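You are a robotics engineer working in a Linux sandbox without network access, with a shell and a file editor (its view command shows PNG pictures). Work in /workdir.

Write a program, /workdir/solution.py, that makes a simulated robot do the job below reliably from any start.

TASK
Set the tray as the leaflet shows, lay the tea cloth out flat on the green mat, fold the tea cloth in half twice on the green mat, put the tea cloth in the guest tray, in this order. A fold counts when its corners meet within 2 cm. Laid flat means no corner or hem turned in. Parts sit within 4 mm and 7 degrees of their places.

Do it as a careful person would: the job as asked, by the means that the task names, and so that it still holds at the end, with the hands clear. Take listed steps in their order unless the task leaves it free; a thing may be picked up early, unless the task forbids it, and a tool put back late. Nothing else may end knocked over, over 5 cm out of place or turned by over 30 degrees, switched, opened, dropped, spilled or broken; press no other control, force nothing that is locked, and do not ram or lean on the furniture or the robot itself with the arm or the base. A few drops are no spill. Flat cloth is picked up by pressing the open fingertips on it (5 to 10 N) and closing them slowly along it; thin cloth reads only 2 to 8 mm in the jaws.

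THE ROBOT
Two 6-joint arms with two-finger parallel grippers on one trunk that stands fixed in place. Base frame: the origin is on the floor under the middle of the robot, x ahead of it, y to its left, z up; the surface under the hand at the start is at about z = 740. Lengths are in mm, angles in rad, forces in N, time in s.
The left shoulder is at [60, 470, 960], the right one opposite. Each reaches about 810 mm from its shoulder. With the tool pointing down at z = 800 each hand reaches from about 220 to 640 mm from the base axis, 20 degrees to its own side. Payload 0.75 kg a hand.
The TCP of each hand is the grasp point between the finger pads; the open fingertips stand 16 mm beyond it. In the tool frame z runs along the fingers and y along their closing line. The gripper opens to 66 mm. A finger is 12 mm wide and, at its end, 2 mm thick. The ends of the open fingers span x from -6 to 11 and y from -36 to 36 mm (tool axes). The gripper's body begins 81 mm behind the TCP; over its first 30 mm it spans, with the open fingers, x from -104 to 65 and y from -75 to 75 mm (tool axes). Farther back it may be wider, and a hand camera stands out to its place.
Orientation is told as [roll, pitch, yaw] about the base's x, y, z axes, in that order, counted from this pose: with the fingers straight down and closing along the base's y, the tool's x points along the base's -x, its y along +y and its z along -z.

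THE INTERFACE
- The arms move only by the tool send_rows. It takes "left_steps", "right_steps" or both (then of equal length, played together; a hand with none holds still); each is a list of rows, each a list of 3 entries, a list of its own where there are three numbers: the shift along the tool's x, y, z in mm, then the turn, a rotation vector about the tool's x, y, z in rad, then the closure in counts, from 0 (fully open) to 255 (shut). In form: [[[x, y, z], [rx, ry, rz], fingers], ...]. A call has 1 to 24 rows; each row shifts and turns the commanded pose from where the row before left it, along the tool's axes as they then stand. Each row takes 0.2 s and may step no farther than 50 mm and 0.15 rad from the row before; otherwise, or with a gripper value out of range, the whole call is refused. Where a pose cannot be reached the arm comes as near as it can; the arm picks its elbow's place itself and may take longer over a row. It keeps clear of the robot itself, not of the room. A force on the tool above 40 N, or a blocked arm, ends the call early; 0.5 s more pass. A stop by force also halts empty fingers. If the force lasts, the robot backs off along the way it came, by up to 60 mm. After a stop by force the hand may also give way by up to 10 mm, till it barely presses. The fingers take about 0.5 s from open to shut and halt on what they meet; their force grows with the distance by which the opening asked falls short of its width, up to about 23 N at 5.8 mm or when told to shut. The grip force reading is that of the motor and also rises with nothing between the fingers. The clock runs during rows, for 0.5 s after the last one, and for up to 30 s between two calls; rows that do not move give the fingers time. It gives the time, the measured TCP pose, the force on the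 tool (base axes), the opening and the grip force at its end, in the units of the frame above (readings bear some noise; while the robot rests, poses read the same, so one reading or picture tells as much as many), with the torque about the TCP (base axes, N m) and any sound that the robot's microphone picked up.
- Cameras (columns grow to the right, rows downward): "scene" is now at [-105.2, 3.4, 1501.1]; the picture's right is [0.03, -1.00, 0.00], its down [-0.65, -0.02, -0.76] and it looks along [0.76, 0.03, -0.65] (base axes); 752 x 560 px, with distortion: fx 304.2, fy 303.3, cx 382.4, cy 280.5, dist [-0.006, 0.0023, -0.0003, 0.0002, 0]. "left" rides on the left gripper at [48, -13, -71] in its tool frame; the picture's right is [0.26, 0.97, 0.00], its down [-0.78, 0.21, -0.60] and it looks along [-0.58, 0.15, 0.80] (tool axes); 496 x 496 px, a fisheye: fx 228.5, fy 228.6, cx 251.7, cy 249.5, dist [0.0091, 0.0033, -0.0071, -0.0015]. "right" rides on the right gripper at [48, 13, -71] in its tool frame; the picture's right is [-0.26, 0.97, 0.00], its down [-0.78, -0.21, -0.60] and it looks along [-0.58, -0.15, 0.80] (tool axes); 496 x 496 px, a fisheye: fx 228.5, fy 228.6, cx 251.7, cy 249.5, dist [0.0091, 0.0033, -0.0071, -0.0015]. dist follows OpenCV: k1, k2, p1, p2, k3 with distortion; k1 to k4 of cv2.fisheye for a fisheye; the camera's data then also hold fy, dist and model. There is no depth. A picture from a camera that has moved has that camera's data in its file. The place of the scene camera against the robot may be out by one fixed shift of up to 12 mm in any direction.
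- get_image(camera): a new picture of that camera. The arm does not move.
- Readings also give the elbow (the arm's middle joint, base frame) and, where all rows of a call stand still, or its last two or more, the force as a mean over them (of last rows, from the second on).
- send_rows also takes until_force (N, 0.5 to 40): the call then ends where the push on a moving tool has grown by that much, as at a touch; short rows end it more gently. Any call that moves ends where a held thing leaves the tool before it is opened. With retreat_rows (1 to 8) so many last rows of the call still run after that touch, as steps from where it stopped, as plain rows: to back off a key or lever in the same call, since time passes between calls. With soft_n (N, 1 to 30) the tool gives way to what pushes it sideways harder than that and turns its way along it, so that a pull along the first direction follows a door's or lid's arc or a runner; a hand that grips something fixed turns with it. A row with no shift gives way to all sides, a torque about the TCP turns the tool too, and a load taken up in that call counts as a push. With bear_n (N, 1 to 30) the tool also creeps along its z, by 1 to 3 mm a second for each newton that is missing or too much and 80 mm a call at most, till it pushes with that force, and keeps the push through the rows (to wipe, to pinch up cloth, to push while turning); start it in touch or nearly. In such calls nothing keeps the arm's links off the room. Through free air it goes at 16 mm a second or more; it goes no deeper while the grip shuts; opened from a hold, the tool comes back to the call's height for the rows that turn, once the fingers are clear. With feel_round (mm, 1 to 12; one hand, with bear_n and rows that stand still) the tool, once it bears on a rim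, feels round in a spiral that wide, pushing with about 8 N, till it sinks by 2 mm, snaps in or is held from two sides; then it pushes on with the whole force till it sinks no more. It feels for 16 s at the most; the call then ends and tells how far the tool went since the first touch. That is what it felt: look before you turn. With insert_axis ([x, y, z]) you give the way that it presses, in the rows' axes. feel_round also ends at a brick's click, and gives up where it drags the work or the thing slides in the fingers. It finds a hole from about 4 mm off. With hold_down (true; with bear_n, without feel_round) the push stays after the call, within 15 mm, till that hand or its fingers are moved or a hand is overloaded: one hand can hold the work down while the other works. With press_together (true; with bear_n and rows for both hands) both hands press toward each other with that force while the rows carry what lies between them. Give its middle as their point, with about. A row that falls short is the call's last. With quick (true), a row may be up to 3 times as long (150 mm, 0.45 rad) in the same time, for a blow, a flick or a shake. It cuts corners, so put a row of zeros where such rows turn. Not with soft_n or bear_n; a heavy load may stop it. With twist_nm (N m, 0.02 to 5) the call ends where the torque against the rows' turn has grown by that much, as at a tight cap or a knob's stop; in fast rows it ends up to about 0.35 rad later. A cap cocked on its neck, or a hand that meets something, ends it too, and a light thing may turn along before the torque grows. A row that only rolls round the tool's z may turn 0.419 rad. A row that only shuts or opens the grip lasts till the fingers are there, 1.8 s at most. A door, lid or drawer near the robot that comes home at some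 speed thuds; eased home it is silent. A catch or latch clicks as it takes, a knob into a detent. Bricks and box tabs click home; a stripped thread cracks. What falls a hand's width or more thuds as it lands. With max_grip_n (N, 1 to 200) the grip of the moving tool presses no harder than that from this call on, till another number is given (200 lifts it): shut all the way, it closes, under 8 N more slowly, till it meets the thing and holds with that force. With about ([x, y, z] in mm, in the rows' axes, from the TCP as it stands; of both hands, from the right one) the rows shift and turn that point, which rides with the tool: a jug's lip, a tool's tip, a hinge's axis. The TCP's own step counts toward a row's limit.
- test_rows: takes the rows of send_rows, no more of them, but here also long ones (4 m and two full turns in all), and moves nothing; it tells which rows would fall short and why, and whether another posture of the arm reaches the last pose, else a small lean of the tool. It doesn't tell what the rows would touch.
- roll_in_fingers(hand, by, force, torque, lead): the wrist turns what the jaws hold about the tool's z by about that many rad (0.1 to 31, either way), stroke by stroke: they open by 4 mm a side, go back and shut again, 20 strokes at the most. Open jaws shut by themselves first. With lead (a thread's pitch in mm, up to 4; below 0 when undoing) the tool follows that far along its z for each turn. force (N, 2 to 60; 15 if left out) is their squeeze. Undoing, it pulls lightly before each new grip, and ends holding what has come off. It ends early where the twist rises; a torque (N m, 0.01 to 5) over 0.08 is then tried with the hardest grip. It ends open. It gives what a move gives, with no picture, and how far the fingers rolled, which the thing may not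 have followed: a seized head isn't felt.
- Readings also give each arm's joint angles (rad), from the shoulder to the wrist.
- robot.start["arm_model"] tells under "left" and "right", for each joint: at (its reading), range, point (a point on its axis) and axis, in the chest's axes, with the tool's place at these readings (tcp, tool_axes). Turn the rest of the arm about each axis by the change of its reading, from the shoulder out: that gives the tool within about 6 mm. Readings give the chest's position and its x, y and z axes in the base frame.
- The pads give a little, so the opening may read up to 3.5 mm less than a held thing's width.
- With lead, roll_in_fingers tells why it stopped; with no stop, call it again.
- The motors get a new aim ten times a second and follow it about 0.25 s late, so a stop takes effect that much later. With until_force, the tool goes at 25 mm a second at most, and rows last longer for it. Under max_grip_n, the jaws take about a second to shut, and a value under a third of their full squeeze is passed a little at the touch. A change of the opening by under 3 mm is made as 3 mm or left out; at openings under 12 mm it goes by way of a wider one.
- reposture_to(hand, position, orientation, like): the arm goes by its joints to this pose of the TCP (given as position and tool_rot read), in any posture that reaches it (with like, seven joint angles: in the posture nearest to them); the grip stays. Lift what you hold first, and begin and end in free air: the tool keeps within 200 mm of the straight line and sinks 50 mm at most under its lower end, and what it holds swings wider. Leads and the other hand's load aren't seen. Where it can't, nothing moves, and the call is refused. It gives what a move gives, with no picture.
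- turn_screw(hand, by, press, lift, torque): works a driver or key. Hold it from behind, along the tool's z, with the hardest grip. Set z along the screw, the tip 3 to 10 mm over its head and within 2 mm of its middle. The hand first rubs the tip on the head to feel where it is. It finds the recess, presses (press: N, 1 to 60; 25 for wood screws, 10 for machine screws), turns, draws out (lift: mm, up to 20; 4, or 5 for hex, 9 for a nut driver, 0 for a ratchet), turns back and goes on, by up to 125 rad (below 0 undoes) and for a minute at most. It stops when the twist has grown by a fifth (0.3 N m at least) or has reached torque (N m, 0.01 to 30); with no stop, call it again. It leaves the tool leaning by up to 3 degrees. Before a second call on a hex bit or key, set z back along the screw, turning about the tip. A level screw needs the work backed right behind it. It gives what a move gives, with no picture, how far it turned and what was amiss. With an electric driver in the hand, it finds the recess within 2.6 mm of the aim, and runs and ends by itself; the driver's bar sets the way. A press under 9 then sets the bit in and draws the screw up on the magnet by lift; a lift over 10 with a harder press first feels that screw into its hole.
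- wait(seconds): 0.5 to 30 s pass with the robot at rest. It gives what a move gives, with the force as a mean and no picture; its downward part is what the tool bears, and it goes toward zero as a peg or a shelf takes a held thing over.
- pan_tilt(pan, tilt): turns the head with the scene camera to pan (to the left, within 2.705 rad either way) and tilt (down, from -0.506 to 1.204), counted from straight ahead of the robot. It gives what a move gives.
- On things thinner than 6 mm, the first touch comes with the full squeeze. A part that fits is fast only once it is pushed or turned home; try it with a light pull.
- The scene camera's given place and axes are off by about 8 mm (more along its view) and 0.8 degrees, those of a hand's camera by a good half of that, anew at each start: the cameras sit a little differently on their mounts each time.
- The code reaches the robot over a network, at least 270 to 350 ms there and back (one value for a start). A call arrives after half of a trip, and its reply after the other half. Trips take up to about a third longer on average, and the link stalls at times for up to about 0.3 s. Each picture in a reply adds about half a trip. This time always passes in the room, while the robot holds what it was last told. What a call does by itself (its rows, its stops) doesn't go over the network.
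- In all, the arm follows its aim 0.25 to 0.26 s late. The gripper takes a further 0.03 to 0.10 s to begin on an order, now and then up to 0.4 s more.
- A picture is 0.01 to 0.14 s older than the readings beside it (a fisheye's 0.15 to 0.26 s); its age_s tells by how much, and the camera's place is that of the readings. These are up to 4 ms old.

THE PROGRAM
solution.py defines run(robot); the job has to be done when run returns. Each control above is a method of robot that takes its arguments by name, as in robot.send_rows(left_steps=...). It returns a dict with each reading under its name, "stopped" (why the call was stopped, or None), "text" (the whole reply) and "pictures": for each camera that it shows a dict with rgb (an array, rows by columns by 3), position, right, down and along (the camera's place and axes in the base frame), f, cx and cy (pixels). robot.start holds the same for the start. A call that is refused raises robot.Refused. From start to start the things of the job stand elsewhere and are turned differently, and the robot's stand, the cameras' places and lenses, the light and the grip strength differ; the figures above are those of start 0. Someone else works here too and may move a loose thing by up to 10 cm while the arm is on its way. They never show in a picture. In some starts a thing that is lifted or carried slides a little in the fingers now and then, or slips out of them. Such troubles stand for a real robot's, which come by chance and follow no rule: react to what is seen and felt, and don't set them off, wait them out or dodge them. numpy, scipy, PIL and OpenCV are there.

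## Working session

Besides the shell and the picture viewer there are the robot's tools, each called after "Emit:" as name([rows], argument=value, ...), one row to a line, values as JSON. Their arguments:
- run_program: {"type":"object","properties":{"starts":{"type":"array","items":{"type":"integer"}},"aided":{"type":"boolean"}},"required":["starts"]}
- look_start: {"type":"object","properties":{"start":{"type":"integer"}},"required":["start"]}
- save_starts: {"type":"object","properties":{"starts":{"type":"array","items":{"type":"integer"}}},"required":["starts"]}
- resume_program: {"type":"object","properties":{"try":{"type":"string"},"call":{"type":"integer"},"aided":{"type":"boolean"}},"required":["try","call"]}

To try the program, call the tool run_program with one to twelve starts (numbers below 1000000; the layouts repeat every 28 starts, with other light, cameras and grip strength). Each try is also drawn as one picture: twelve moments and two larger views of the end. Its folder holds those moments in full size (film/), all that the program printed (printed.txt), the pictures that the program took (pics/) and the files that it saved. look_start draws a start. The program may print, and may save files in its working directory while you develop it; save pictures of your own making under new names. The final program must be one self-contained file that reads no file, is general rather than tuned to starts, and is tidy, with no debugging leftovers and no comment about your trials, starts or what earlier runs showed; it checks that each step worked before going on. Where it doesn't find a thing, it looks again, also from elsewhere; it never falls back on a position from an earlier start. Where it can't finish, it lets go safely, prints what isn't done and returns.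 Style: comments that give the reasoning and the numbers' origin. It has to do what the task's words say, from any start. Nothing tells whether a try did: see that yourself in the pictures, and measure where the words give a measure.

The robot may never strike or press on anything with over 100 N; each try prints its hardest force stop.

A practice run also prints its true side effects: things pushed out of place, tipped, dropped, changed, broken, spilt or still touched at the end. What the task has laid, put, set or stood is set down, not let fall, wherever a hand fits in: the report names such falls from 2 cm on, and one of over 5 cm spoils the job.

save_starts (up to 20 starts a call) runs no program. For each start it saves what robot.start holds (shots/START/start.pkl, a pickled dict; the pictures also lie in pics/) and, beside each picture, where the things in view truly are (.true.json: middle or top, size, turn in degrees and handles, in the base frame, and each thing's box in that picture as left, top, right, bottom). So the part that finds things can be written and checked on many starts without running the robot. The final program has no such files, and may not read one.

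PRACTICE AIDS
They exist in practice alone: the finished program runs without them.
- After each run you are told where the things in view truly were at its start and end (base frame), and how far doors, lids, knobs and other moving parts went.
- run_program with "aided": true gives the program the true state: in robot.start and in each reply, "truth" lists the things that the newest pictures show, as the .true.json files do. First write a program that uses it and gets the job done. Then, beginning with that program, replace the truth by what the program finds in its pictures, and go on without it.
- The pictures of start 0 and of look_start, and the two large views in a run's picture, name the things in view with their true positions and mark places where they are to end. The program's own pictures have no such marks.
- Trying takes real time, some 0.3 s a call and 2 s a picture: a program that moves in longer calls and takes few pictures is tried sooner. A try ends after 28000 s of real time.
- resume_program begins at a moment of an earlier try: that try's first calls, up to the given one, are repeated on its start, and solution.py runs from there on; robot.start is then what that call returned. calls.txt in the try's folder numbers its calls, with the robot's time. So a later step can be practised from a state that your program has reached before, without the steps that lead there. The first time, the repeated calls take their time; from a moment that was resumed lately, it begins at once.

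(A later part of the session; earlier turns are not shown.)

```bash
cd /workdir; wc -l src/*.py; cat src/65_setting.py
```

```text
   159 src/10_geometry.py
   163 src/20_pictures.py
   197 src/30_calibration.py
   336 src/40_arms.py
   121 src/50_room.py
   127 src/60_seeing_parts.py
   331 src/65_setting.py
   146 src/70_seeing_cloth.py
   273 src/80_cloth.py
   288 src/82_spreading.py
   260 src/84_folding.py
   118 src/86_cloth.py
    22 src/90_run.py
  2541 total


# -------------------------------------------------------- setting the tray
# The parts stand on the left and the tray on the right, and neither hand reaches both. So the
# left hand sets each part on the mat, and the right hand takes it from there.

# In the tray's axes, as the hand cameras show them. Each leaves its part 1.3 mm of play.
RECESS = {BOWL: np.array([100.0, 48.5]), MUG: np.array([100.0, -48.5])}
RECESS_DEPTH = 6.0          # down to the tray's floor
# What a part goes into, and how deep.
RESTS_IN = {INFUSER: (MUG, 40.0), LID: (INFUSER, 6.0)}
TWISTS = (0.0, 0.3, -0.3, 0.6, -0.6, 0.9, -0.9, 1.25, -1.25, 1.6, -1.6)
NUDGES = np.r_[np.zeros((1, 2)), 2.0 * heading(np.array([3, 0, 2, 5, 4, 1]) * np.pi / 3)]


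class Setting:

    def __init__(self, arms, room):
        self.arms, self.room = arms, room
        self.mat, self.tray = arms.calibration.value["mat"], arms.calibration.value["tray"]
        self.spots = {}         # where each part was last seen
        self.done = []          # the parts that sit in their places
        self.in_vain = []       # spots that looked like a part from afar only
        self.way_back = []      # the poses by which a held part has come
        room.put("tray", self.tray, TRAY_SIZE, TRAY_TOP)

    # ---- finding them

    def note(self, part, spot):
        self.spots[part] = spot
        self.room.put(part.name, at(spot, 0.0), (PART_WIDTH + 2,) * 2, spot[2] + part.height, PART_WIDTH / 2)

    def forget(self, part):
        self.spots.pop(part, None)
        self.room.things.pop(part.name, None)

    def look_round(self, view, centre, size):
        """Note the loose parts that a picture shows in that area. Returns them."""
        spots = Plan(view, centre, size, TABLE, 4.0).grid.reshape(-1, 2)
        spots = spots[self.room.beside("leaflet", spots) > 20]
        for spot in self.in_vain + [self.spots[part] for part in self.done]:
            spots = spots[norm(spots - spot[:2]) > 25]
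        spots = at(spots, np.where(self.room.beside("tray", spots) < 0, TRAY_FLOOR, TABLE))
        found = {part: part.find(view, spots) for part in PARTS if part not in self.done}
        found = {part: spot for part, spot in found.items() if spot is not None}
        for part, spot in found.items():
            self.note(part, spot)
        return found

    def follow_tray(self, view):
        """The parts that sit in the tray have moved with it."""
        before = self.tray.copy()
        self.arms.calibration.follow_tray(view)
        self.room.put("tray", self.tray, TRAY_SIZE, TRAY_TOP)
        for part in self.done:
            self.note(part, at(world(self.tray, local(before, self.spots[part])), self.spots[part][2]))

    def survey(self, wanted):
        self.arms.park()
        scene = self.arms.look("scene")
        self.follow_tray(scene)
        self.room.find_leaflet(scene, self.mat)
        self.room.find_basket(scene, self.tray)
        if wanted in self.look_round(scene, (530, 0), (620, 1300)):
            return
        # Something may hide it from the head, so the hands look from above.
        for hand, x, y in (("left", 450, 250), ("left", 480, 450), ("left", 420, 50), ("right", 420, -120), ("right", 480, -380)):
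            pose = self.arms.reaching(hand, np.array([x, y, 920.0]), 0.0, 0.3)
            if pose and self.room.clearance(pose, FULL_OPEN) > 20:
                self.arms.move({hand: pose}, opening=FULL_OPEN)
                self.arms.grip([hand], [FULL_OPEN])
                found = self.look_round(self.arms.look(hand), (x + 80, y), (500, 400))
                self.arms.park([hand])
                if wanted in found:
                    return
        self.forget(wanted)
        raise Trouble("the %s was not found standing upright" % wanted.name)

    # ---- planning

    def holding(self, hand, part, spot, tilt, margin, skip=()):
        """A pose in which the hand holds a part at that spot, or None. The tilt is about the
        closing line, so the pads stay parallel to the part's wall."""
        for twist in TWISTS:
            axes = tool_axes(bearing(spot - SHOULDER[hand]) + twist, tilt)
            pose = spot + (part.tips + 8) * UP + 8 * axes[:, 2], axes
            if self.arms.reaches(hand, pose) and self.arms.joints(hand, (pose[0] + 45 * UP, axes)) is not None \
                    and self.room.clearance(pose, part.span, [part.name, *skip]) > margin:
                return pose
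        return None

    def plan(self, hand, part, goal, skip=()):
        """The poses at which to take a part and to set it at goal, equally tilted; or None."""
        for margin in (12, 6, 2):
            for tilt in np.arange(0, 0.9, 0.04):
                there = self.holding(hand, part, goal, tilt, margin, skip)
                here = there and self.holding(hand, part, self.spots[part], tilt, margin, ["tray"])
                if here:
                    return here, there
        return None

    def relay_spot(self, part):
        """A free spot on the mat that both hands reach, as far to the left as the right one does upright."""
        spots = at(np.mgrid[340:500:20, -200:40:20].reshape(2, -1).T, TABLE)
        for spot in sorted(spots, key=lambda spot: norm(spot[:2] - [400, -30])):
            if (abs(local(self.mat, spot)) < MAT_SIZE / 2 - 30).all() and self.room.distance(spot, [part.name]) > 75:
                return spot
        raise Trouble("there is no room on the mat for the %s" % part.name)

    def route(self, hand, part, start, end):
        """Poses between two that keep a held part as low as the things on the way allow:
        if it slips, it lands on its foot."""
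        foot = (self.spots[part] + at(PART_WIDTH / 2 * heading(ALL_ROUND), 0.0) - start[0]) @ start[1]
        points = np.concatenate([hand_points(part.width), foot])
        line = (end[0] - start[0])[:2]
        routes = []
        for share, aside in [(0.5, 0)] + [(s, a) for s in (0.15, 0.4, 0.7) for a in (-150, -100, -50, 50, 100, 150)]:
            corners = np.array([start[0][:2], start[0][:2] + share * line + aside * left_of(unit(line)), end[0][:2]])
            run = np.r_[0, np.cumsum(norm(np.diff(corners, axis=0)))]
            steps = np.linspace(0, run[-1], 2 + int(run[-1] / 22))
            poses = [(at([np.interp(step, run, c) for c in corners.T], start[0][2] + 10),
                      about_z(step / (run[-1] + 1e-9) * wrap(yaw_of(end[1]) - yaw_of(start[1]))) @ start[1]) for step in steps]
            lifts = np.array([self.room.lift(point + points @ axes.T, [part.name]) for point, axes in poses])
            lifts = np.max([lifts, np.r_[lifts[1:], 0], np.r_[0, lifts[:-1]]], 0)
            path = [self.arms.swung(hand, point + lift * UP, axes, most=0.25) for (point, axes), lift in zip(poses, lifts)]
            if all(path):
                routes.append((run[-1] + lifts.sum() / 2 + 2 * lifts.max(), path))
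        if not routes:
            raise Trouble("there is no way for the %s" % part.name)
        return min(routes, key=lambda route: route[0])[1]

    # ---- moving them

    def hover(self, hand, pose, top):
        """Look down from just above a pose, at something whose top is so high."""
        arms, (point, axes) = self.arms, pose
        poses = [arms.swung(hand, at(point, z), axes) for z in (max(top + 30, 880.0), top + 30)]
        if norm((arms.pose(hand)[0] - point)[:2]) < 20:
            poses = poses[1:]
        elif arms.pose(hand)[0][2] < 870:
            poses.insert(0, arms.swung(hand, at(arms.pose(hand)[0], 880.0), arms.pose(hand)[1]))
        if not poses[-1]:
            raise Trouble("the %s hand can't reach %s" % (hand, point.round()))
        arms.move({hand: [pose for pose in poses if pose]}, opening=FULL_OPEN)
        arms.grip([hand], [FULL_OPEN])
        return arms.look(hand)

    def take(self, hand, part, goal, skip=()):
        """Grip a part so that it can be set at goal. Returns the pose for that."""
        arms = self.arms
        for _ in range(3):
            poses = self.plan(hand, part, goal, skip)
            if poses is None:
                raise Trouble("the %s is out of reach" % part.name)
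            believed = self.spots[part]
            view = self.hover(hand, poses[0], believed[2] + part.height)
            found = part.measure(view, believed)
            if found:
                break
            # It may have been moved meanwhile.
            if part not in self.look_round(view, believed, (300, 300)):
                raise Trouble("the %s is not where it was" % part.name)
        else:
            self.in_vain.append(believed)
            raise Trouble("the %s's rim is not to be seen" % part.name)
        spot = found[0]
        self.note(part, spot)
        point, axes = arms.swung(hand, poses[0][0] + spot - believed, poses[0][1], most=0.1) or poses[0]
        # First a little way only: a fingertip that meets the rim then presses lightly.
        over = spot[2] + part.height
        arms.move({hand: (at(point, over + 5), axes)}, 14, opening=part.span)
        arms.centre({hand: point})
        arms.move({hand: (at(point, max(over - 6, point[2])), axes)}, SLOW)
        if arms.pose(hand)[0][2] > over - 1.5:
            raise Trouble("a finger has met the %s's rim" % part.name)
        if over - 7 > point[2]:
            arms.move({hand: (point, axes)}, SLOW)
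        self.way_back = [(point, axes)]
        arms.grip([hand], [part.width + 2, 0])
        self.check_grip(hand, part)
        return poses[1]

    def check_grip(self, hand, part):
        if not -7 < self.arms.opening[hand] - part.width < 3:
            raise Trouble("the %s is not in the %s hand" % (part.name, hand))

    def in_hand(self, hand, part, held):
        """A part's spot in the tool's axes as the hand camera shows it; None if it doesn't."""
        self.arms.grip([hand], [0])
        point, axes = self.arms.pose(hand)
        found = part.measure(self.arms.look(hand), point + axes @ held, rise=6.0)
        return found and (found[0] - point) @ axes

    def carry(self, hand, part, end):
        """Bring a part just gripped over the pose `end`. Returns its spot in the tool's axes."""
        point, axes = start = self.arms.pose(hand)
        held = (self.spots[part] - point) @ axes * [1, 0, 1]    # the jaws have centred it
        before = self.in_hand(hand, part, held)
        path = self.route(hand, part, start, end)
        self.way_back += path
        self.arms.move({hand: path[0]}, SLOW)
        self.check_grip(hand, part)
        self.arms.move({hand: path[1:]}, STEADY)
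        self.check_grip(hand, part)
        # It may have slid in the fingers. So close, the rim is measured with a bias; the change has none.
        after = self.in_hand(hand, part, held)
        if before is None or after is None:
            return held
        change, sight = after - before, held - part.rim * UP + TIP - MOUNT[hand][0]
        if change[2] < 2.5:     # it can only slide down; less than that is an error along the line of sight
            change -= sight * change[2] / sight[2]
        return held + change * [1, 0, 1] * (norm(change) > 1.5)

    def release(self, hand, part, spot):
        """Open, and rise till the hand camera has the part in view."""
        self.arms.grip([hand], [part.span])
        self.way_back = []
        self.note(part, spot)
        point, axes = self.arms.pose(hand)
        self.arms.shift([hand], lambda axes: [(spot[2] + part.height + rise - point[2]) * UP for rise in (5, 30)], 12)

    def relay(self, hand, part):
        spot = self.relay_spot(part)
        _, axes = end = self.take(hand, part, spot)
        held = self.carry(hand, part, end)
        self.arms.move({hand: (spot - axes @ held - 1.5 * UP, axes)}, 5, free=False)
        self.release(hand, part, spot)

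    def seat_of(self, part):
        """The spot at which a part belongs, how deep it sinks in there, and the things under it."""
        if part in RECESS:
            return at(world(self.tray, RECESS[part]), TRAY_FLOOR), RECESS_DEPTH, ["tray"]
        below, depth = RESTS_IN[part]
        return self.spots[below] + (below.height - depth) * UP, depth, ["tray", MUG.name, INFUSER.name]

    def sits(self, part, view):
        """Whether a picture shows a part in its place. Left on a recess's edge, it is 3 mm too
        high at least, and leans by 9 degrees."""
        self.follow_tray(view)
        goal = self.seat_of(part)[0]
        found = part.measure(view, goal, rise=5.0, lean=0.05)
        if found and norm((found[0] - goal)[:2]) < 5 and found[0][2] - goal[2] < 2 and found[1] < 0.08:
            self.note(part, at(found[0], goal[2]))
            return True
        return False

    def seat(self, part, pose):
        """Set a part in its place, where the hand will have that pose. Returns whether it sits."""
        arms, hand = self.arms, "right"
        goal, depth, below = self.seat_of(part)
        self.follow_tray(self.hover(hand, pose, max(goal[2] + depth, TRAY_TOP + 30)))
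        goal = self.seat_of(part)[0]
        _, axes = end = self.take(hand, part, goal, below)
        held = self.carry(hand, part, end)

        def lower(xy, height, **options):
            """Take the part's underside to that height over its seat. Returns how far it stays above that."""
            arms.move({hand: (at(xy, goal[2] + height) - axes @ held, axes)}, 4, **options)
            point, turned = arms.pose(hand)
            return (point + turned @ held)[2] - goal[2] - height

        # Sliding it in under load would shift the tray, so it is lifted between the tries.
        for nudge in NUDGES:
            xy = goal[:2] + nudge
            if nudge.any():
                lower(xy, depth + 8)
                arms.grip([hand], [0])
                found = part.measure(arms.look(hand), at(xy, goal[2] + depth + 8), rise=6.0, lean=0.2)
                if found and found[1] > 0.14:
                    raise Trouble("the %s has tipped in the fingers" % part.name)
            lower(xy, depth + 2.5)
            arms.centre({hand: xy}, held, 0.4)
            if lower(xy, depth - 6, free=False) < 3:
                break
            self.check_grip(hand, part)
        else:
            raise Trouble("the %s would not go into its place" % part.name)
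        if depth > 8:
            lower(xy, 0.0, free=False)
        self.release(hand, part, goal)
        arms.grip([hand], [FULL_OPEN])
        # A finger or a gleam may spoil one picture, so a second one is taken from another side.
        return self.sits(part, arms.look(hand)) or self.sits(
            part, self.hover(hand, (end[0], about_z(0.4) @ axes), goal[2] + part.height + 12))

    def recover(self, trouble):
        """Take a part that is still held back the way it came, and free the hands."""
        print("trying again:", trouble)
        arms = self.arms
        for hand in HANDS:
            if self.way_back and arms.closure[hand] == 255 and arms.opening[hand] > 8:
                here = np.argmin([norm((point - arms.pose(hand)[0])[:2]) for point, _ in self.way_back[::-1]])
                with suppress(Trouble):
                    arms.move({hand: self.way_back[::-1][here:]}, 12, free=False)
            with suppress(Trouble):
                arms.grip([hand], [FULL_OPEN])
                if arms.pose(hand)[0][2] < 860:
                    arms.shift([hand], lambda axes: [60 * UP], 12)
        self.way_back = []

    def step(self, part):
        """Look, and bring a part one step nearer to its place. Returns whether it sits there."""
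        self.survey(part)
        goal, _, below = self.seat_of(part)
        poses = self.plan("right", part, goal, below)
        if poses and part in RECESS and self.room.beside("tray", self.spots[part]) < 0:
            self.relay("right", part)       # it may lean there, and would keep that in the fingers
        elif poses:
            return self.seat(part, poses[1])
        else:
            # If others stand in its way, the nearest of them goes to the mat first.
            loose = sorted((p for p in self.spots if p not in self.done), key=lambda p: norm(self.spots[p] - self.spots[part]))
            self.relay("left", next((p for p in loose if self.plan("left", p, self.relay_spot(p))), part))
        return False

    def set_tray(self):
        for part in PARTS:
            for _ in range(9):
                try:
                    if self.step(part):
                        self.done.append(part)
                        break
                except Trouble as trouble:
                    self.recover(trouble)
            else:
                raise Trouble("the %s is not in its place" % part.name)

    def strayed(self):
        """Those of the two uppermost parts that the scene camera doesn't show where they were set."""
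        scene, around = self.arms.look("scene"), at(np.mgrid[-8:9:4, -8:9:4].reshape(2, -1).T, 0.0)
        return [part for part in (BOWL, LID) if part.find(scene, self.spots[part] + around) is None]
```

```bash
cd /workdir; cat src/80_cloth.py src/82_spreading.py
```

```text
# ------------------------------------------------------ handling the cloth

PATIENCE = 1400.0       # s on the robot's clock, some twice the job, after which it is not laid out anew
PINCH_FORCE = 7.0       # N on the open fingertips; the task says 5 to 10
CORNER_GRIP = 42.0      # openings to pinch from: narrow at a corner, to gather little,
WIDE_GRIP = 58.0        # and wide where it is crumpled, so that all layers buckle
CORNER_TILT = 0.3       # keeps the grippers' bodies apart at the two ends of a hem
# How a hanging strip comes down taut while its foot stays put, from a catenary that
# friction just holds: the hand's way ahead and its height, as shares of the length.
LAYING = np.array([[0, 1.05], [0.17, 0.93], [0.35, 0.82], [0.52, 0.69], [0.68, 0.54], [0.8, 0.41],
                   [0.88, 0.29], [0.94, 0.18], [0.98, 0.08], [1, 0]])


def rising(start, end):
    """Stations from one to another, up first and across later."""
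    shares = np.arange(1, 7)[:, None] / 6
    return start + shares ** np.array([1.5, 1.5, 0.8, 1.5, 1.5])[:len(start)] * (end - start)


def laying(start, end, length):
    """Stations that lay down what hangs by that length. What the way has beyond the length
    is used up early: brushing over the mat turns the hem backward, so that it can't tuck in."""
    way = norm((end - start)[:2])
    brushed = np.minimum(np.linspace(0, 2.2, len(LAYING)), 1) * max(way - length, 0)
    ahead = LAYING[:, 0] * length + brushed
    stations = start + (ahead / ahead[-1])[:, None] * (end - start)
    stations[:, 2] = end[2] + LAYING[:, 1] * length
    return stations


def upper(axes):
    """The way from a leaning hand's middle to its upper finger; nil if both are level."""
    return axes[:, 1] * np.clip(axes[2, 1] / 0.4, -1, 1)


class Pair:
    """Both hands as they hold one line of the cloth. A station is that line's middle (x, y, z),
    its bearing from the right hand to the left, and its length."""

    def __init__(self, arms, room, poses, upright=False):
        self.arms, self.room = arms, room
        left, right = (poses[hand][0] for hand in HANDS)
        self.start = np.r_[(left + right) / 2, bearing(left - right), norm((left - right)[:2])]
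        self.axes = {hand: tool_axes(yaw_of(axes), CORNER_TILT) if upright else axes
                     for hand, (_, axes) in poses.items()}

    def station(self, xy, z, turned=0.0):
        return np.r_[xy, z, self.start[3] + turned, self.start[4]]

    def paths(self, stations):
        """The hands' poses at the stations; None if they can't reach or would meet."""
        paths = {hand: [] for hand in HANDS}
        for x, y, z, angle, span in stations:
            swing = about_z(angle - self.start[3])
            poses = [self.arms.swung(hand, at([x, y] + SIDE[hand] * span / 2 * heading(angle), z),
                                     swing @ self.axes[hand]) for hand in HANDS]
            if not all(poses) or hands_apart(poses) < 0 or min(self.room.clearance(pose, 0.0) for pose in poses) < 3:
                return None
            for hand, pose in zip(HANDS, poses):
                paths[hand].append(pose)
        return paths

    def go(self, stations, speed, **options):
        paths = self.paths(stations)
        if paths is None:
            raise Trouble("the hands can't reach where the cloth has to go")
        self.arms.move(paths, speed, **options)


class ClothHands:
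    """Looking at the cloth, pinching it, stroking it and letting it go."""

    def __init__(self, setting):
        self.arms, self.room, self.mat, self.tray = setting.arms, setting.room, setting.mat, setting.tray
        self.follow_tray = setting.follow_tray

    def survey(self):
        """The cloth's outline from the scene camera, with the hands out of the way."""
        self.arms.park()
        scene = self.arms.look("scene")
        self.room.find_leaflet(scene, self.mat)
        self.room.find_basket(scene, self.tray)
        shape = Shape.seen(scene, self.mat[:2], (560, 1300))
        for hand in HANDS:
            if shape is None:       # each hand looks from above at its side of the table
                self.arms.move({hand: self.arms.reaching(hand, np.array([400.0, 200 * SIDE[hand], 1000.0]), 0.0, 0.3)})
                shape = Shape.seen(self.arms.look(hand), self.mat[:2], (560, 1300))
                self.arms.park([hand])
        if shape is None:
            raise Trouble("the tea cloth is not to be seen")
        return shape

    def free_width(self):
        """The stretch of y over which the mat is free of the basket."""
        ys = self.mat[1] + np.arange(-200.0, 201.0, 2.0)
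        xs = self.mat[0] + np.arange(-170.0, 171.0, 20.0)
        free = self.room.beside("basket", np.stack(np.meshgrid(xs, ys), -1)).min(1) > 0
        return ys[0], ys[np.argmin(np.r_[free, False]) - 1]

    def fits(self, hand, pose, opening):
        return pose is not None and self.arms.reaches(hand, pose) and self.room.clearance(pose, opening) > 2

    def come_over(self, poses, opening):
        """To low poses; from afar by way of a height that clears all on the table."""
        if not all(poses.values()):
            raise Trouble("the tea cloth is out of reach")
        paths = {}
        for hand, (point, axes) in poses.items():
            above = None
            if norm((self.arms.pose(hand)[0] - point)[:2]) > 100:
                above = self.arms.swung(hand, at(point + [0, 50 * SIDE[hand], 0], max(point[2], 880.0)), axes)
            paths[hand] = [above or (point, axes), (point, axes)]
        self.arms.move(paths, opening=opening)

    def close_up(self, poses, height, size):
        """Hover over the poses and outline the cloth there with each hand's own camera."""
        self.come_over({hand: self.arms.swung(hand, point + height * UP, axes) or (point + 45 * UP, axes)
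                        for hand, (point, axes) in poses.items()}, FULL_OPEN)
        self.arms.grip(poses, [FULL_OPEN])
        return {hand: Shape.seen(self.arms.look(hand), point, size, point[2], size / 400, 1000)
                for hand, (point, _) in poses.items()}

    def touching(self, hand, xy, yaw, opening, liked=0.0):
        """Both fingertips on the cloth round xy, closing across yaw, and tilted as near to `liked` as
        reach and room allow. The tilt is about the closing line, so that both fingers press alike."""
        floor = TRAY_FLOOR if self.room.beside("tray", xy) < 0 else TABLE
        for tilt in sorted(np.arange(-0.32, 0.86, 0.04), key=lambda tilt: abs(tilt - liked)):
            axes = tool_axes(yaw, tilt)
            # Tilted, a fingertip stands on its corner, 5 mm from its middle.
            point = at(xy, floor) - axes @ np.array([5.0, 0, 0.9]) * np.clip(tilt / 0.15, -1, 1)
            if self.arms.reaches(hand, (point, axes)) and self.arms.joints(hand, (point + 45 * UP, axes)) is not None \
                    and self.room.clearance((point, axes), opening, ["tray"] * (floor > TABLE)) > 4:
                return point, axes
        return None

    def corner_pose(self, hand, shape, corner, yaw, opening=CORNER_GRIP):
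        """The pinch nearest to a corner that has both fingertips well on the cloth, or None.
        A pinch far from the tip would crumple it, so a narrow corner is first tried astride."""
        across = left_of(heading(yaw)) * (opening / 2 + 1)
        line = corner.tip + np.arange(-10, 11, 2)[:, None] * left_of(corner.inward)
        for inset in np.arange(22.0, 37.0 if opening == CORNER_GRIP else 80.0, 2.0):
            spots = line + inset * corner.inward
            margins = np.minimum(shape.depth(spots + across), shape.depth(spots - across))
            if margins.max() > 5.5:
                return self.touching(hand, spots[margins.argmax()], yaw, opening, CORNER_TILT)
        spots = line + 24 * corner.inward
        if opening == CORNER_GRIP and abs(heading(yaw) @ corner.inward) > 0.65:
            return self.touching(hand, spots[shape.depth(spots).argmax()], yaw, opening, CORNER_TILT)
        return None

    def corner_poses(self, hand, shape, corner):
        """The best few pinches. Closing across the corner leaves the least crease; other ways
        serve where reach or room forbid that."""
        poses = []
        for twist in (0.0, 0.4, -0.4, 0.8, -0.8, np.pi / 2):
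            for flip in (0.0, np.pi):
                pose = len(poses) < 5 and self.corner_pose(hand, shape, corner, bearing(corner.inward) + twist + flip)
                poses += [pose] if pose else []
        return poses

    def bear_down(self, poses, force):
        """From just above, press the fingertips on the cloth. Returns each aim's height over its pose."""
        self.arms.move({hand: (point - 2 * UP, axes) for hand, (point, axes) in poses.items()}, SLOW, free=False)
        return {hand: raised - 2 for hand, raised in self.arms.press(poses, force).items()}

    def pinch(self, poses, opening, lift=20.0, within=np.inf):
        """Press the open fingertips on the cloth, close slowly and lift a little. Returns the hands
        that got nothing. within is how far off the hands may come down along their closing lines."""
        arms, aimed = self.arms, poses
        self.come_over({hand: (point + 30 * UP, axes) for hand, (point, axes) in poses.items()}, opening)
        for last in (False, False, True):
            self.bear_down(aimed, PINCH_FORCE)
            off = {hand: (arms.pose(hand)[0] - point) @ axes[:, 1] for hand, (point, axes) in poses.items()}
            aimed = {hand: (point - off[hand] * axes[:, 1], axes) for hand, (point, axes) in aimed.items() if abs(off[hand]) > within}
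            if last or not aimed:
                break
            arms.move({hand: (arms.pose(hand)[0] + 4 * UP, axes) for hand, (_, axes) in aimed.items()}, SLOW)
            arms.move({hand: (point + 30 * UP, axes) for hand, (point, axes) in aimed.items()}, 14)
        # Under 12 mm the jaws go by way of a wider opening, so the last step is one jump.
        arms.glide(poses, np.linspace(opening, 14, 9)[1:])
        arms.grip(poses, [0, 0])
        arms.move({hand: (point + lift * UP, axes) for hand, (point, axes) in poses.items()}, SLOW)
        return [hand for hand in poses if not arms.holds(hand)]

    def pinch_corners(self, corners, poses):
        """Pinch {hand: corner} at about these poses, each placed anew by a close look.
        Returns how far from the tips the hands hold."""
        insets = {}
        for opening in (CORNER_GRIP, WIDE_GRIP):
            for hand, near in self.close_up(poses, 70.0, 180.0).items():
                # A corner that stands up shows elsewhere from here than from the scene camera.
                on_cloth = near is not None and near.depth(poses[hand][0][:2]) > 0
                found = near and (near.nearest(corners[hand].tip, 25 if on_cloth else 45) or corners[hand])
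                pose = found and self.corner_pose(hand, near, found, yaw_of(poses[hand][1]), opening)
                if not pose and not on_cloth:
                    raise Trouble("a corner of the tea cloth is not where it was")
                pose = pose or poses[hand]
                poses, insets[hand] = {**poses, hand: pose}, norm(pose[0][:2] - found.tip)
            poses = {hand: poses[hand] for hand in self.pinch(poses, opening)}
            if not poses:
                return insets
        raise Trouble("a corner of the tea cloth could not be pinched")

    def unpinch(self, hands, opening):
        """The pinch backwards: pressing while the fingers open irons its crease out."""
        poses = {}
        for hand in hands:
            point, axes = self.arms.pose(hand)
            poses[hand] = self.touching(hand, point[:2], yaw_of(axes), opening, CORNER_TILT)
        pressing = {hand: pose for hand, pose in poses.items() if pose}
        if pressing and hands_apart([pressing.get(hand) or self.arms.pose(hand) for hand in HANDS]) > 2:
            self.bear_down(pressing, PINCH_FORCE - 1)
        self.arms.glide(hands, np.r_[np.linspace(14, opening, 6), opening, opening])
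        self.back_off(hands)

    def let_go(self, hands):
        self.arms.grip(hands, [32.0])
        self.back_off(hands)

    def slip_off(self, hand, aside=None):
        """A leaning hand lets go: the lower finger stays while the jaws open, then slides out from
        under. It goes that way aside if there is room, which leaves the layers as they lie; else back."""
        arms = self.arms
        point, axes = arms.pose(hand)
        point = point + 7 * upper(axes)
        arms.move({hand: (point, axes)}, 4, opening=14.0)
        arms.grip([hand], [14.0])

        def leaving(way, legs):     # the hand rights itself meanwhile, or its wrist would meet the trunk
            return [arms.unwound(hand, point + at(out * way, rise), turn(righted * unit(np.cross(UP, axes[:, 2]))) @ axes, arms.q[hand][5])
                    for out, rise, righted in legs]

        paths = [leaving(aside, ((22, rise, 0.0), (45, rise + 21, 0.12), (55, 80, 0.3))) for rise in (4, 10, 16) if aside is not None]
        path = next((path for path in paths if all(pose and self.room.clearance(pose, 14.0) > 0 for pose in path)),
                    leaving(-unit(axes[:2, 2]), ((20, 16, 0.12), (33, 48, 0.25), (36, 95, 0.3))))
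        for legs, opening in ((path[:1], 14.0), (path[1:], (14.0, 60.0))):
            if any(legs):
                arms.move({hand: [pose for pose in legs if pose]}, SLOW, opening)

    def back_off(self, hands):
        try:
            self.arms.shift(hands, lambda axes: (12 * UP, 20 * UP - 50 * axes[:, 2]), 14)
        except Crowded:
            self.arms.shift(hands, lambda axes: (25 * UP,), 14)

    def stroking(self, hand, points):
        """The ways to hold a hand with shut fingers on its way through these points, the plainest first."""
        outward = bearing(np.mean(points, 0) - SHOULDER[hand][:2])
        farthest = max(points, key=lambda xy: norm(xy - SHOULDER[hand][:2]))
        for twist, tilt in ((0.0, 0.0), (0.0, 0.5), (0.6, 0.3), (-0.6, 0.3), (1.2, 0.2), (-1.2, 0.2)):
            pose = self.touching(hand, farthest, outward + twist, 0.0, tilt)
            tilt = pose and np.arcsin(pose[1][:2, 2] @ heading(outward + twist))
            path = pose and [self.touching(hand, xy, outward + twist, 0.0, tilt) for xy in points]
            if path and all(path):
                yield path

    def stroke(self, lines):
        """Press shut fingertips on the cloth and slide them through lines[hand]: the cloth clings
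        to them more than to the mat. Returns whether there was room for that."""
        choices = product(*(self.stroking(hand, points) for hand, points in lines.items()))
        paths = next((dict(zip(lines, paths)) for paths in choices
                      if len(paths) == 1 or min(map(hands_apart, zip(*paths))) > 8), None)
        if paths is None:
            return False
        starts = {hand: path[0] for hand, path in paths.items()}
< truncated lines 268-320 >
...still held, and free the hands."""
        print("trying again:", trouble)
        poses = {hand: self.arms.pose(hand) for hand in HANDS if self.arms.holds(hand)}
        if len(poses) == 2 or any(point[2] > TABLE + 60 for point, _ in poses.values()):
            with suppress(Trouble):
                self.set_down(poses)
        with suppress(Trouble):
            self.let_go(HANDS)

    def set_down(self, poses):
        """Lower what the hands hold as far as there is room, drawing it toward the mat's middle."""
        middle = np.mean([point for point, _ in poses.values()], 0)
        aside = np.array([self.mat[0] - 60, np.mean(self.free_width())]) - middle[:2]
        for height in np.arange(TABLE + 14, middle[2], 15.0):
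            for share in (1.0, 0.5, 0.0):
                low = {hand: self.arms.swung(hand, at(point[:2] + share * aside, height),
                                             tool_axes(yaw_of(axes), CORNER_TILT), most=0.8)
                       for hand, (point, axes) in poses.items()}
                if all(self.fits(hand, pose, 32.0) for hand, pose in low.items()):
                    with suppress(Crowded):
                        return self.arms.move(low, 14)

    @staticmethod
    def repeats(tried, points):
        """How often these spots have been tried already."""
        return sum(np.shape(old) == np.shape(points) and norm(old - points).max() < 20 for old in tried)

    # ---- onto the mat

    def out_of_basket(self, shape, tried):
        """Draw the cloth onto the mat by the smoother of its two corners on that side."""
        hand = "left"
        over = self.arms.reaching(hand, at(shape.place[:2], BASKET_FLOOR + 5))
        shape = over and self.close_up({hand: over}, 190.0, 340.0)[hand]
        if shape is None:
            raise Trouble("the tea cloth was not found in its basket")
        options = []
        box = rectangle(shape.place, shape.size)
        for corner, before, after in zip(box, np.roll(box, 1, 0), np.roll(box, -1, 0)):
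            inward = unit(unit(before - corner) + unit(after - corner))
            spot = corner + 57 * inward
            # Blue hardly tells the stripes from the ground, so its changes are the shadows of folds.
            patch = corner + 45 * inward + np.mgrid[-12:13:2, -12:13:2].reshape(2, -1).T
            rough = np.log(shape.view.colours(at(patch, shape.z))[:, 2] + 5).std()
            # Facing outward, the hand can tilt toward the mat later.
            pose = at(spot, BASKET_FLOOR), tool_axes(bearing(-inward))
            if self.arms.reaches(hand, pose):
                options.append((rough + (inward[1] < 0) + 2 * self.repeats(tried, spot), pose, inward))
        if not options:
            raise Trouble("the basket is out of reach")
        _, pose, inward = min(options, key=lambda option: option[0])
        tried.append(pose[0][:2])
        if self.pinch({hand: pose}, WIDE_GRIP - 4, lift=45.0):
            raise Trouble("the tea cloth could not be pinched in its basket")
        self.drag(hand, self.mat[:2] + [-20, -20], inward)

    def make_room(self, shape):
        """An empty basket that stands on the mat, and leaves the hands no room beside the cloth,
        is nudged aside from within: once, and by 35 mm only. Returns whether it was."""
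        if self.nudged or np.ptp(self.free_width()) > CLOTH + 65:
            return False
        place = self.room.things["basket"][0]
        way = left_of(heading(wrap(place[2], np.pi / 2)))
        line = place[:2] + np.arange(150.0)[:, None] * way
        # Wall and finger together take up 15 mm.
        touch = line[np.argmax(self.room.beside("basket", line) > 0)] - 15 * way
        start, end = (self.arms.reaching("left", at(touch + ahead * way, TABLE + 16), 0.0) for ahead in (-25, 35))
        if not start or not end or shape.depth(start[0][:2]) > -15:
            return False
        self.nudged = True
        self.come_over({"left": (start[0] + 50 * UP, start[1])}, 0.0)
        self.arms.move({"left": [start, end, (end[0] - at(12 * way, 0.0), end[1])]}, 6)
        self.back_off(["left"])
        return True

    def drag(self, hand, goal, inward):
        """Draw a held corner to goal, or as far as the hand reaches, with the cloth trailing."""
        point, axes = self.arms.pose(hand)
        way = goal - point[:2]
        axes = tool_axes(yaw_of(axes) + np.clip(wrap(bearing(-way) - bearing(inward)), -1.2, 1.2))
        for share in np.arange(1, 0.1, -0.05):
            end = point[:2] + share * way
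            path = [self.arms.swung(hand, at(xy, z), axes)
                    for xy, z in ((end - 0.3 * share * way, max(point[2], TABLE + 15)), (end, TABLE + 12))]
            if all(path) and self.touching(hand, end, yaw_of(axes), 50.0):
                self.arms.move({hand: path}, 12)
                return self.unpinch([hand], 50.0)
        raise Trouble("there is no room to draw the tea cloth out")

    def draw_out(self, shape, tried, from_basket):
        """Draw the cloth by one corner: away from the basket, or else toward the mat's far or near side."""
        options = []
        for corner in shape.corners:
            if from_basket:
                goal = self.mat[:2] + [40, -165]
            else:
                goal = np.array([self.mat[0] + 150 * np.sign(self.mat[0] - shape.place[0]), np.mean(self.free_width())])
            for hand in HANDS:
                for pose in self.corner_poses(hand, shape, corner)[:1]:
                    behind = (shape.place[:2] - corner.tip) @ unit(goal - shape.place[:2])
                    cost = behind + 40 * corner.angle + 0.3 * norm(goal - SHOULDER[hand][:2])
                    options.append((cost + 100 * self.repeats(tried, corner.tip), hand, corner, pose, goal))
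        if not options:
            raise Trouble("no corner of the tea cloth is within reach")
        _, hand, corner, pose, goal = min(options, key=lambda option: option[0])
        tried.append(corner.tip)
        self.pinch_corners({hand: corner}, {hand: pose})
        self.drag(hand, goal, corner.inward)

    # ---- opening it by its own weight

    def best_pair(self, shape, tried, held, along, hems_only):
        """The two corners most likely to be the ends of one hem (one that runs that way, if
        `along` is given), by hand; the pinches there;
        whether the cloth then trails away from the robot; and whether a hem was seen."""
        options = []
        for first in shape.corners:
            for second in shape.corners:
                line = first.tip - second.tip
                # Going counter-clockwise from first to second, the bulk of the cloth lies to the left.
                if norm(line) < 140 or (shape.outline.mean(0) - first.tip) @ left_of(line) > 0:
                    continue
                hem = shape.hem(first, second)
                # The weights are log odds, fitted to pictures of crumpled cloth with known corners.
                merit = sum(0.8 * abs(c.striped) + 1.6 * (c.angle < 1.75) - 0.7 * (c.angle > 2) for c in (first, second))
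                merit += 0.7 * hem - max(norm(line) - CLOTH, 0) / 20
                # On a cloth that lies nearly open, a short side ends in a tuck: that has to hang free.
                merit -= max(CLOTH - 10 - norm(line), 0) / (12 if shape.area > 0.72 * CLOTH ** 2 else 100)
                merit -= max(Shape.STEP * len(shape.edge(first, second)) - CLOTH - 20, 0) / 17
                # Weight opens only the folds that run across the hang, so the next hem is another.
                merit -= 2.5 * all(any(norm(c.tip - spot) < 75 for spot in held) for c in (first, second))
                merit -= 1.5 * self.repeats(tried, np.array([first.tip, second.tip]))
                merit -= 0 if along is None else 5 * (unit(line) @ left_of(along)) ** 2
                for away in (True, False):
                    across = unit(line)[1] * (1 if away else -1)
                    if across > -0.3 and (hem or not hems_only):
                        options.append((merit + 0.5 * away + 0.2 * across, first, second, away, hem))
        for _, first, second, away, hem in sorted(options, key=lambda option: -option[0])[:12]:
            corners = dict(zip(HANDS, (first, second) if away else (second, first)))
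            lefts, rights = (self.corner_poses(hand, shape, corners[hand]) for hand in HANDS)
            for i, j in sorted(np.ndindex(len(lefts), len(rights)), key=sum):
                poses = {"left": lefts[i], "right": rights[j]}
                if hands_apart([lefts[i], rights[j]]) > 15 \
                        and self.hanging_route(Pair(self.arms, self.room, poses, upright=True), away, hem):
                    tried.append(np.array([first.tip, second.tip]))
                    return corners, poses, away, hem
        return None

    def hanging_route(self, pair, away, hem, squared=1.0):
        """The stations up into the air and those down onto the mat, or None if out of reach.
        squared is the share of the turn that would bring the hem in line with the mat. The cloth
        is laid the way round that it was picked up; otherwise the held hem tucks in."""
        low, high = self.free_width()
        y = np.clip(0.0, *sorted([min(low + 185, (low + high) / 2), max(high - 185, (low + high) / 2)]))
        turned = squared * wrap(np.pi / 2 - pair.start[3])
        # The pinches sit 27 mm from the hem and gather 40 mm more; an unknown hold may hang longer.
        length = CLOTH - 67 if hem else CLOTH - 30
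        middle, way = np.array([self.mat[0], y]), heading(pair.start[3] + turned - np.pi / 2) * (1 if away else -1)
        end = pair.station(middle - 130 * way, TABLE + 12, turned)
        for ahead in np.arange(190.0, 90.0, -15.0):
            start = pair.station(middle + ahead * way, TABLE + length + 60, turned)
            up = rising(pair.start, np.r_[(start[:2] + end[:2]) / 2, start[2:]])
            down = np.r_[[start], laying(start, end, length)]
            clear = self.room.beside("leaflet", start[:2] + np.array([[0, -150], [0, 150]])).min() > 15
            if clear and pair.paths(np.r_[up, down]):
                return up, down
        return None

    def hang_and_lay(self, corners, poses, away, hem):
        """Lift the cloth by two corners, so that it falls open, and lay it down again. Returns where they lie."""
        insets = self.pinch_corners(corners, poses)
        pair = Pair(self.arms, self.room, {hand: self.arms.pose(hand) for hand in HANDS}, upright=True)
        route = next(filter(None, (self.hanging_route(pair, away, hem, squared) for squared in (1.0, 0.8, 0.6))), None)
        if route is None:
            raise Trouble("the tea cloth can't be lifted from where it is held")
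        up, down = route
        pair.go(up, STEADY)
        # Each pinch has gathered the hem as far as its inner fingertip.
        taut = CLOTH - (sum(insets.values()) + CORNER_GRIP) / np.sqrt(2) if hem else 340.0
        for span in np.arange(taut, pair.start[4] + 5, -15.0):
            if pair.paths([np.r_[station[:4], span] for station in np.r_[up[-1:], down]]):
                pair.go([np.r_[up[-1, :4], span]], 5, until_force=7.0)
                down[:, 4] = np.clip(norm(self.arms.pose("left")[0] - self.arms.pose("right")[0]), pair.start[4], span)
                break
        pair.go(down[:2], 14)
        self.arms.grip(HANDS, [0] * 4)      # the swinging dies away
        pair.go(down[2:], 12)
        spots = [self.arms.pose(hand)[0][:2] for hand in HANDS]
        self.unpinch(HANDS, 50.0)
        return spots

    # ---- smoothing

    def goal_of(self, tips):
        """The place nearest to the present one at which the whole square is on the mat."""
        place = square_place(tips)
        low, high = self.free_width()
        most = np.clip((high - low - CLOTH - 16) / CLOTH, 0.0, 0.12)
        yaw = self.mat[2] + np.clip(place[2] - self.mat[2], -most, most)
        half = CLOTH / 2 * (1 + abs(yaw - self.mat[2])) + 14
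        room = max(MAT_SIZE[0] / 2 - half, 0), max((high - low) / 2 - half, 0)
        middle = np.array([self.mat[0], (low + high) / 2])
        return np.r_[middle + np.clip(place[:2] - middle, np.negative(room), room), yaw]

    def lack_of(self, shape, corners):
        """Below 1 if the cloth lies flat on the mat. Flat, the outline measures 97 % of the
        square, and its tips come within 8 mm of the square's; a turned-in hem takes 7 % or more."""
        tips = np.array([corner.tip for corner in corners])
        askew = norm(tips - rectangle(square_place(tips), (CLOTH, CLOTH))).max()
        astray = norm(rectangle(square_place(tips), (CLOTH, CLOTH)) - rectangle(self.goal_of(tips), (CLOTH, CLOTH))).max()
        blunt = max(corner.blunt for corner in corners)
        return max(askew / 8, astray / 11, (0.975 - shape.area / CLOTH ** 2) / 0.025, (blunt - 4) / 5)

    def smooth(self, shape, corners):
        """Stroke two spots on the outline outward to where they belong. Returns whether that could be done."""
        tips = np.array([corner.tip for corner in corners])
        goal = self.goal_of(tips)
        shift = goal[:2] - tips.mean(0)
        outward = unit(rectangle(goal, (1, 1)) - goal[:2])
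        ways = rectangle(goal, (CLOTH, CLOTH)) - tips
        # Cloth can be pulled but not pushed, and the soft joints give 4 mm.
        ways += outward * (4 + np.maximum(-(ways * outward).sum(1, keepdims=True), 0))
        starts = np.array([shape.inside(tip, -way, 20.0) for tip, way in zip(tips, outward)])
        options = []
        for left, right in ((3, 1), (2, 0), (3, 0), (2, 1)):
            diagonal = abs(left - right) == 2
            merit = norm(ways[[left, right]]).sum() * (1 if diagonal else 0.7)
            options.append((merit, {"left": (starts[left], ways[left]), "right": (starts[right], ways[right])}))
        for across in heading(square_place(tips)[2] + np.array([0, np.pi / 2])):
            # A ripple that runs out at two sides draws them in; it is pulled out where that shows most.
            ends = min(shape.chords(across), key=lambda ends: norm(ends[1] - ends[0]))
            lack = CLOTH - 3 - norm(ends[1] - ends[0])
            pulls = [(end - 20 * s * across, s * (lack / 2 + 4) * across) for end, s in zip(ends, (-1, 1))]
            options += [(lack + 4, dict(zip(HANDS, order))) for order in (pulls[::-1], pulls)]
        if norm(shift) > 20:
            # It has to move as a whole: by the middle of the hem that goes ahead.
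            middles = (tips + np.roll(tips, -1, 0)) / 2
            middle = middles[np.argmax(middles @ shift)]
            start = shape.inside(middle, unit(tips.mean(0) - middle), 20.0)
            options += [(3 * norm(shift) + SIDE[hand] * start[1] / 100, {hand: (start, 1.1 * shift)}) for hand in HANDS]
        return any(self.stroke({hand: [start, start + way] for hand, (start, way) in strokes.items()})
                   for _, strokes in sorted(options, key=lambda option: -option[0]))
```

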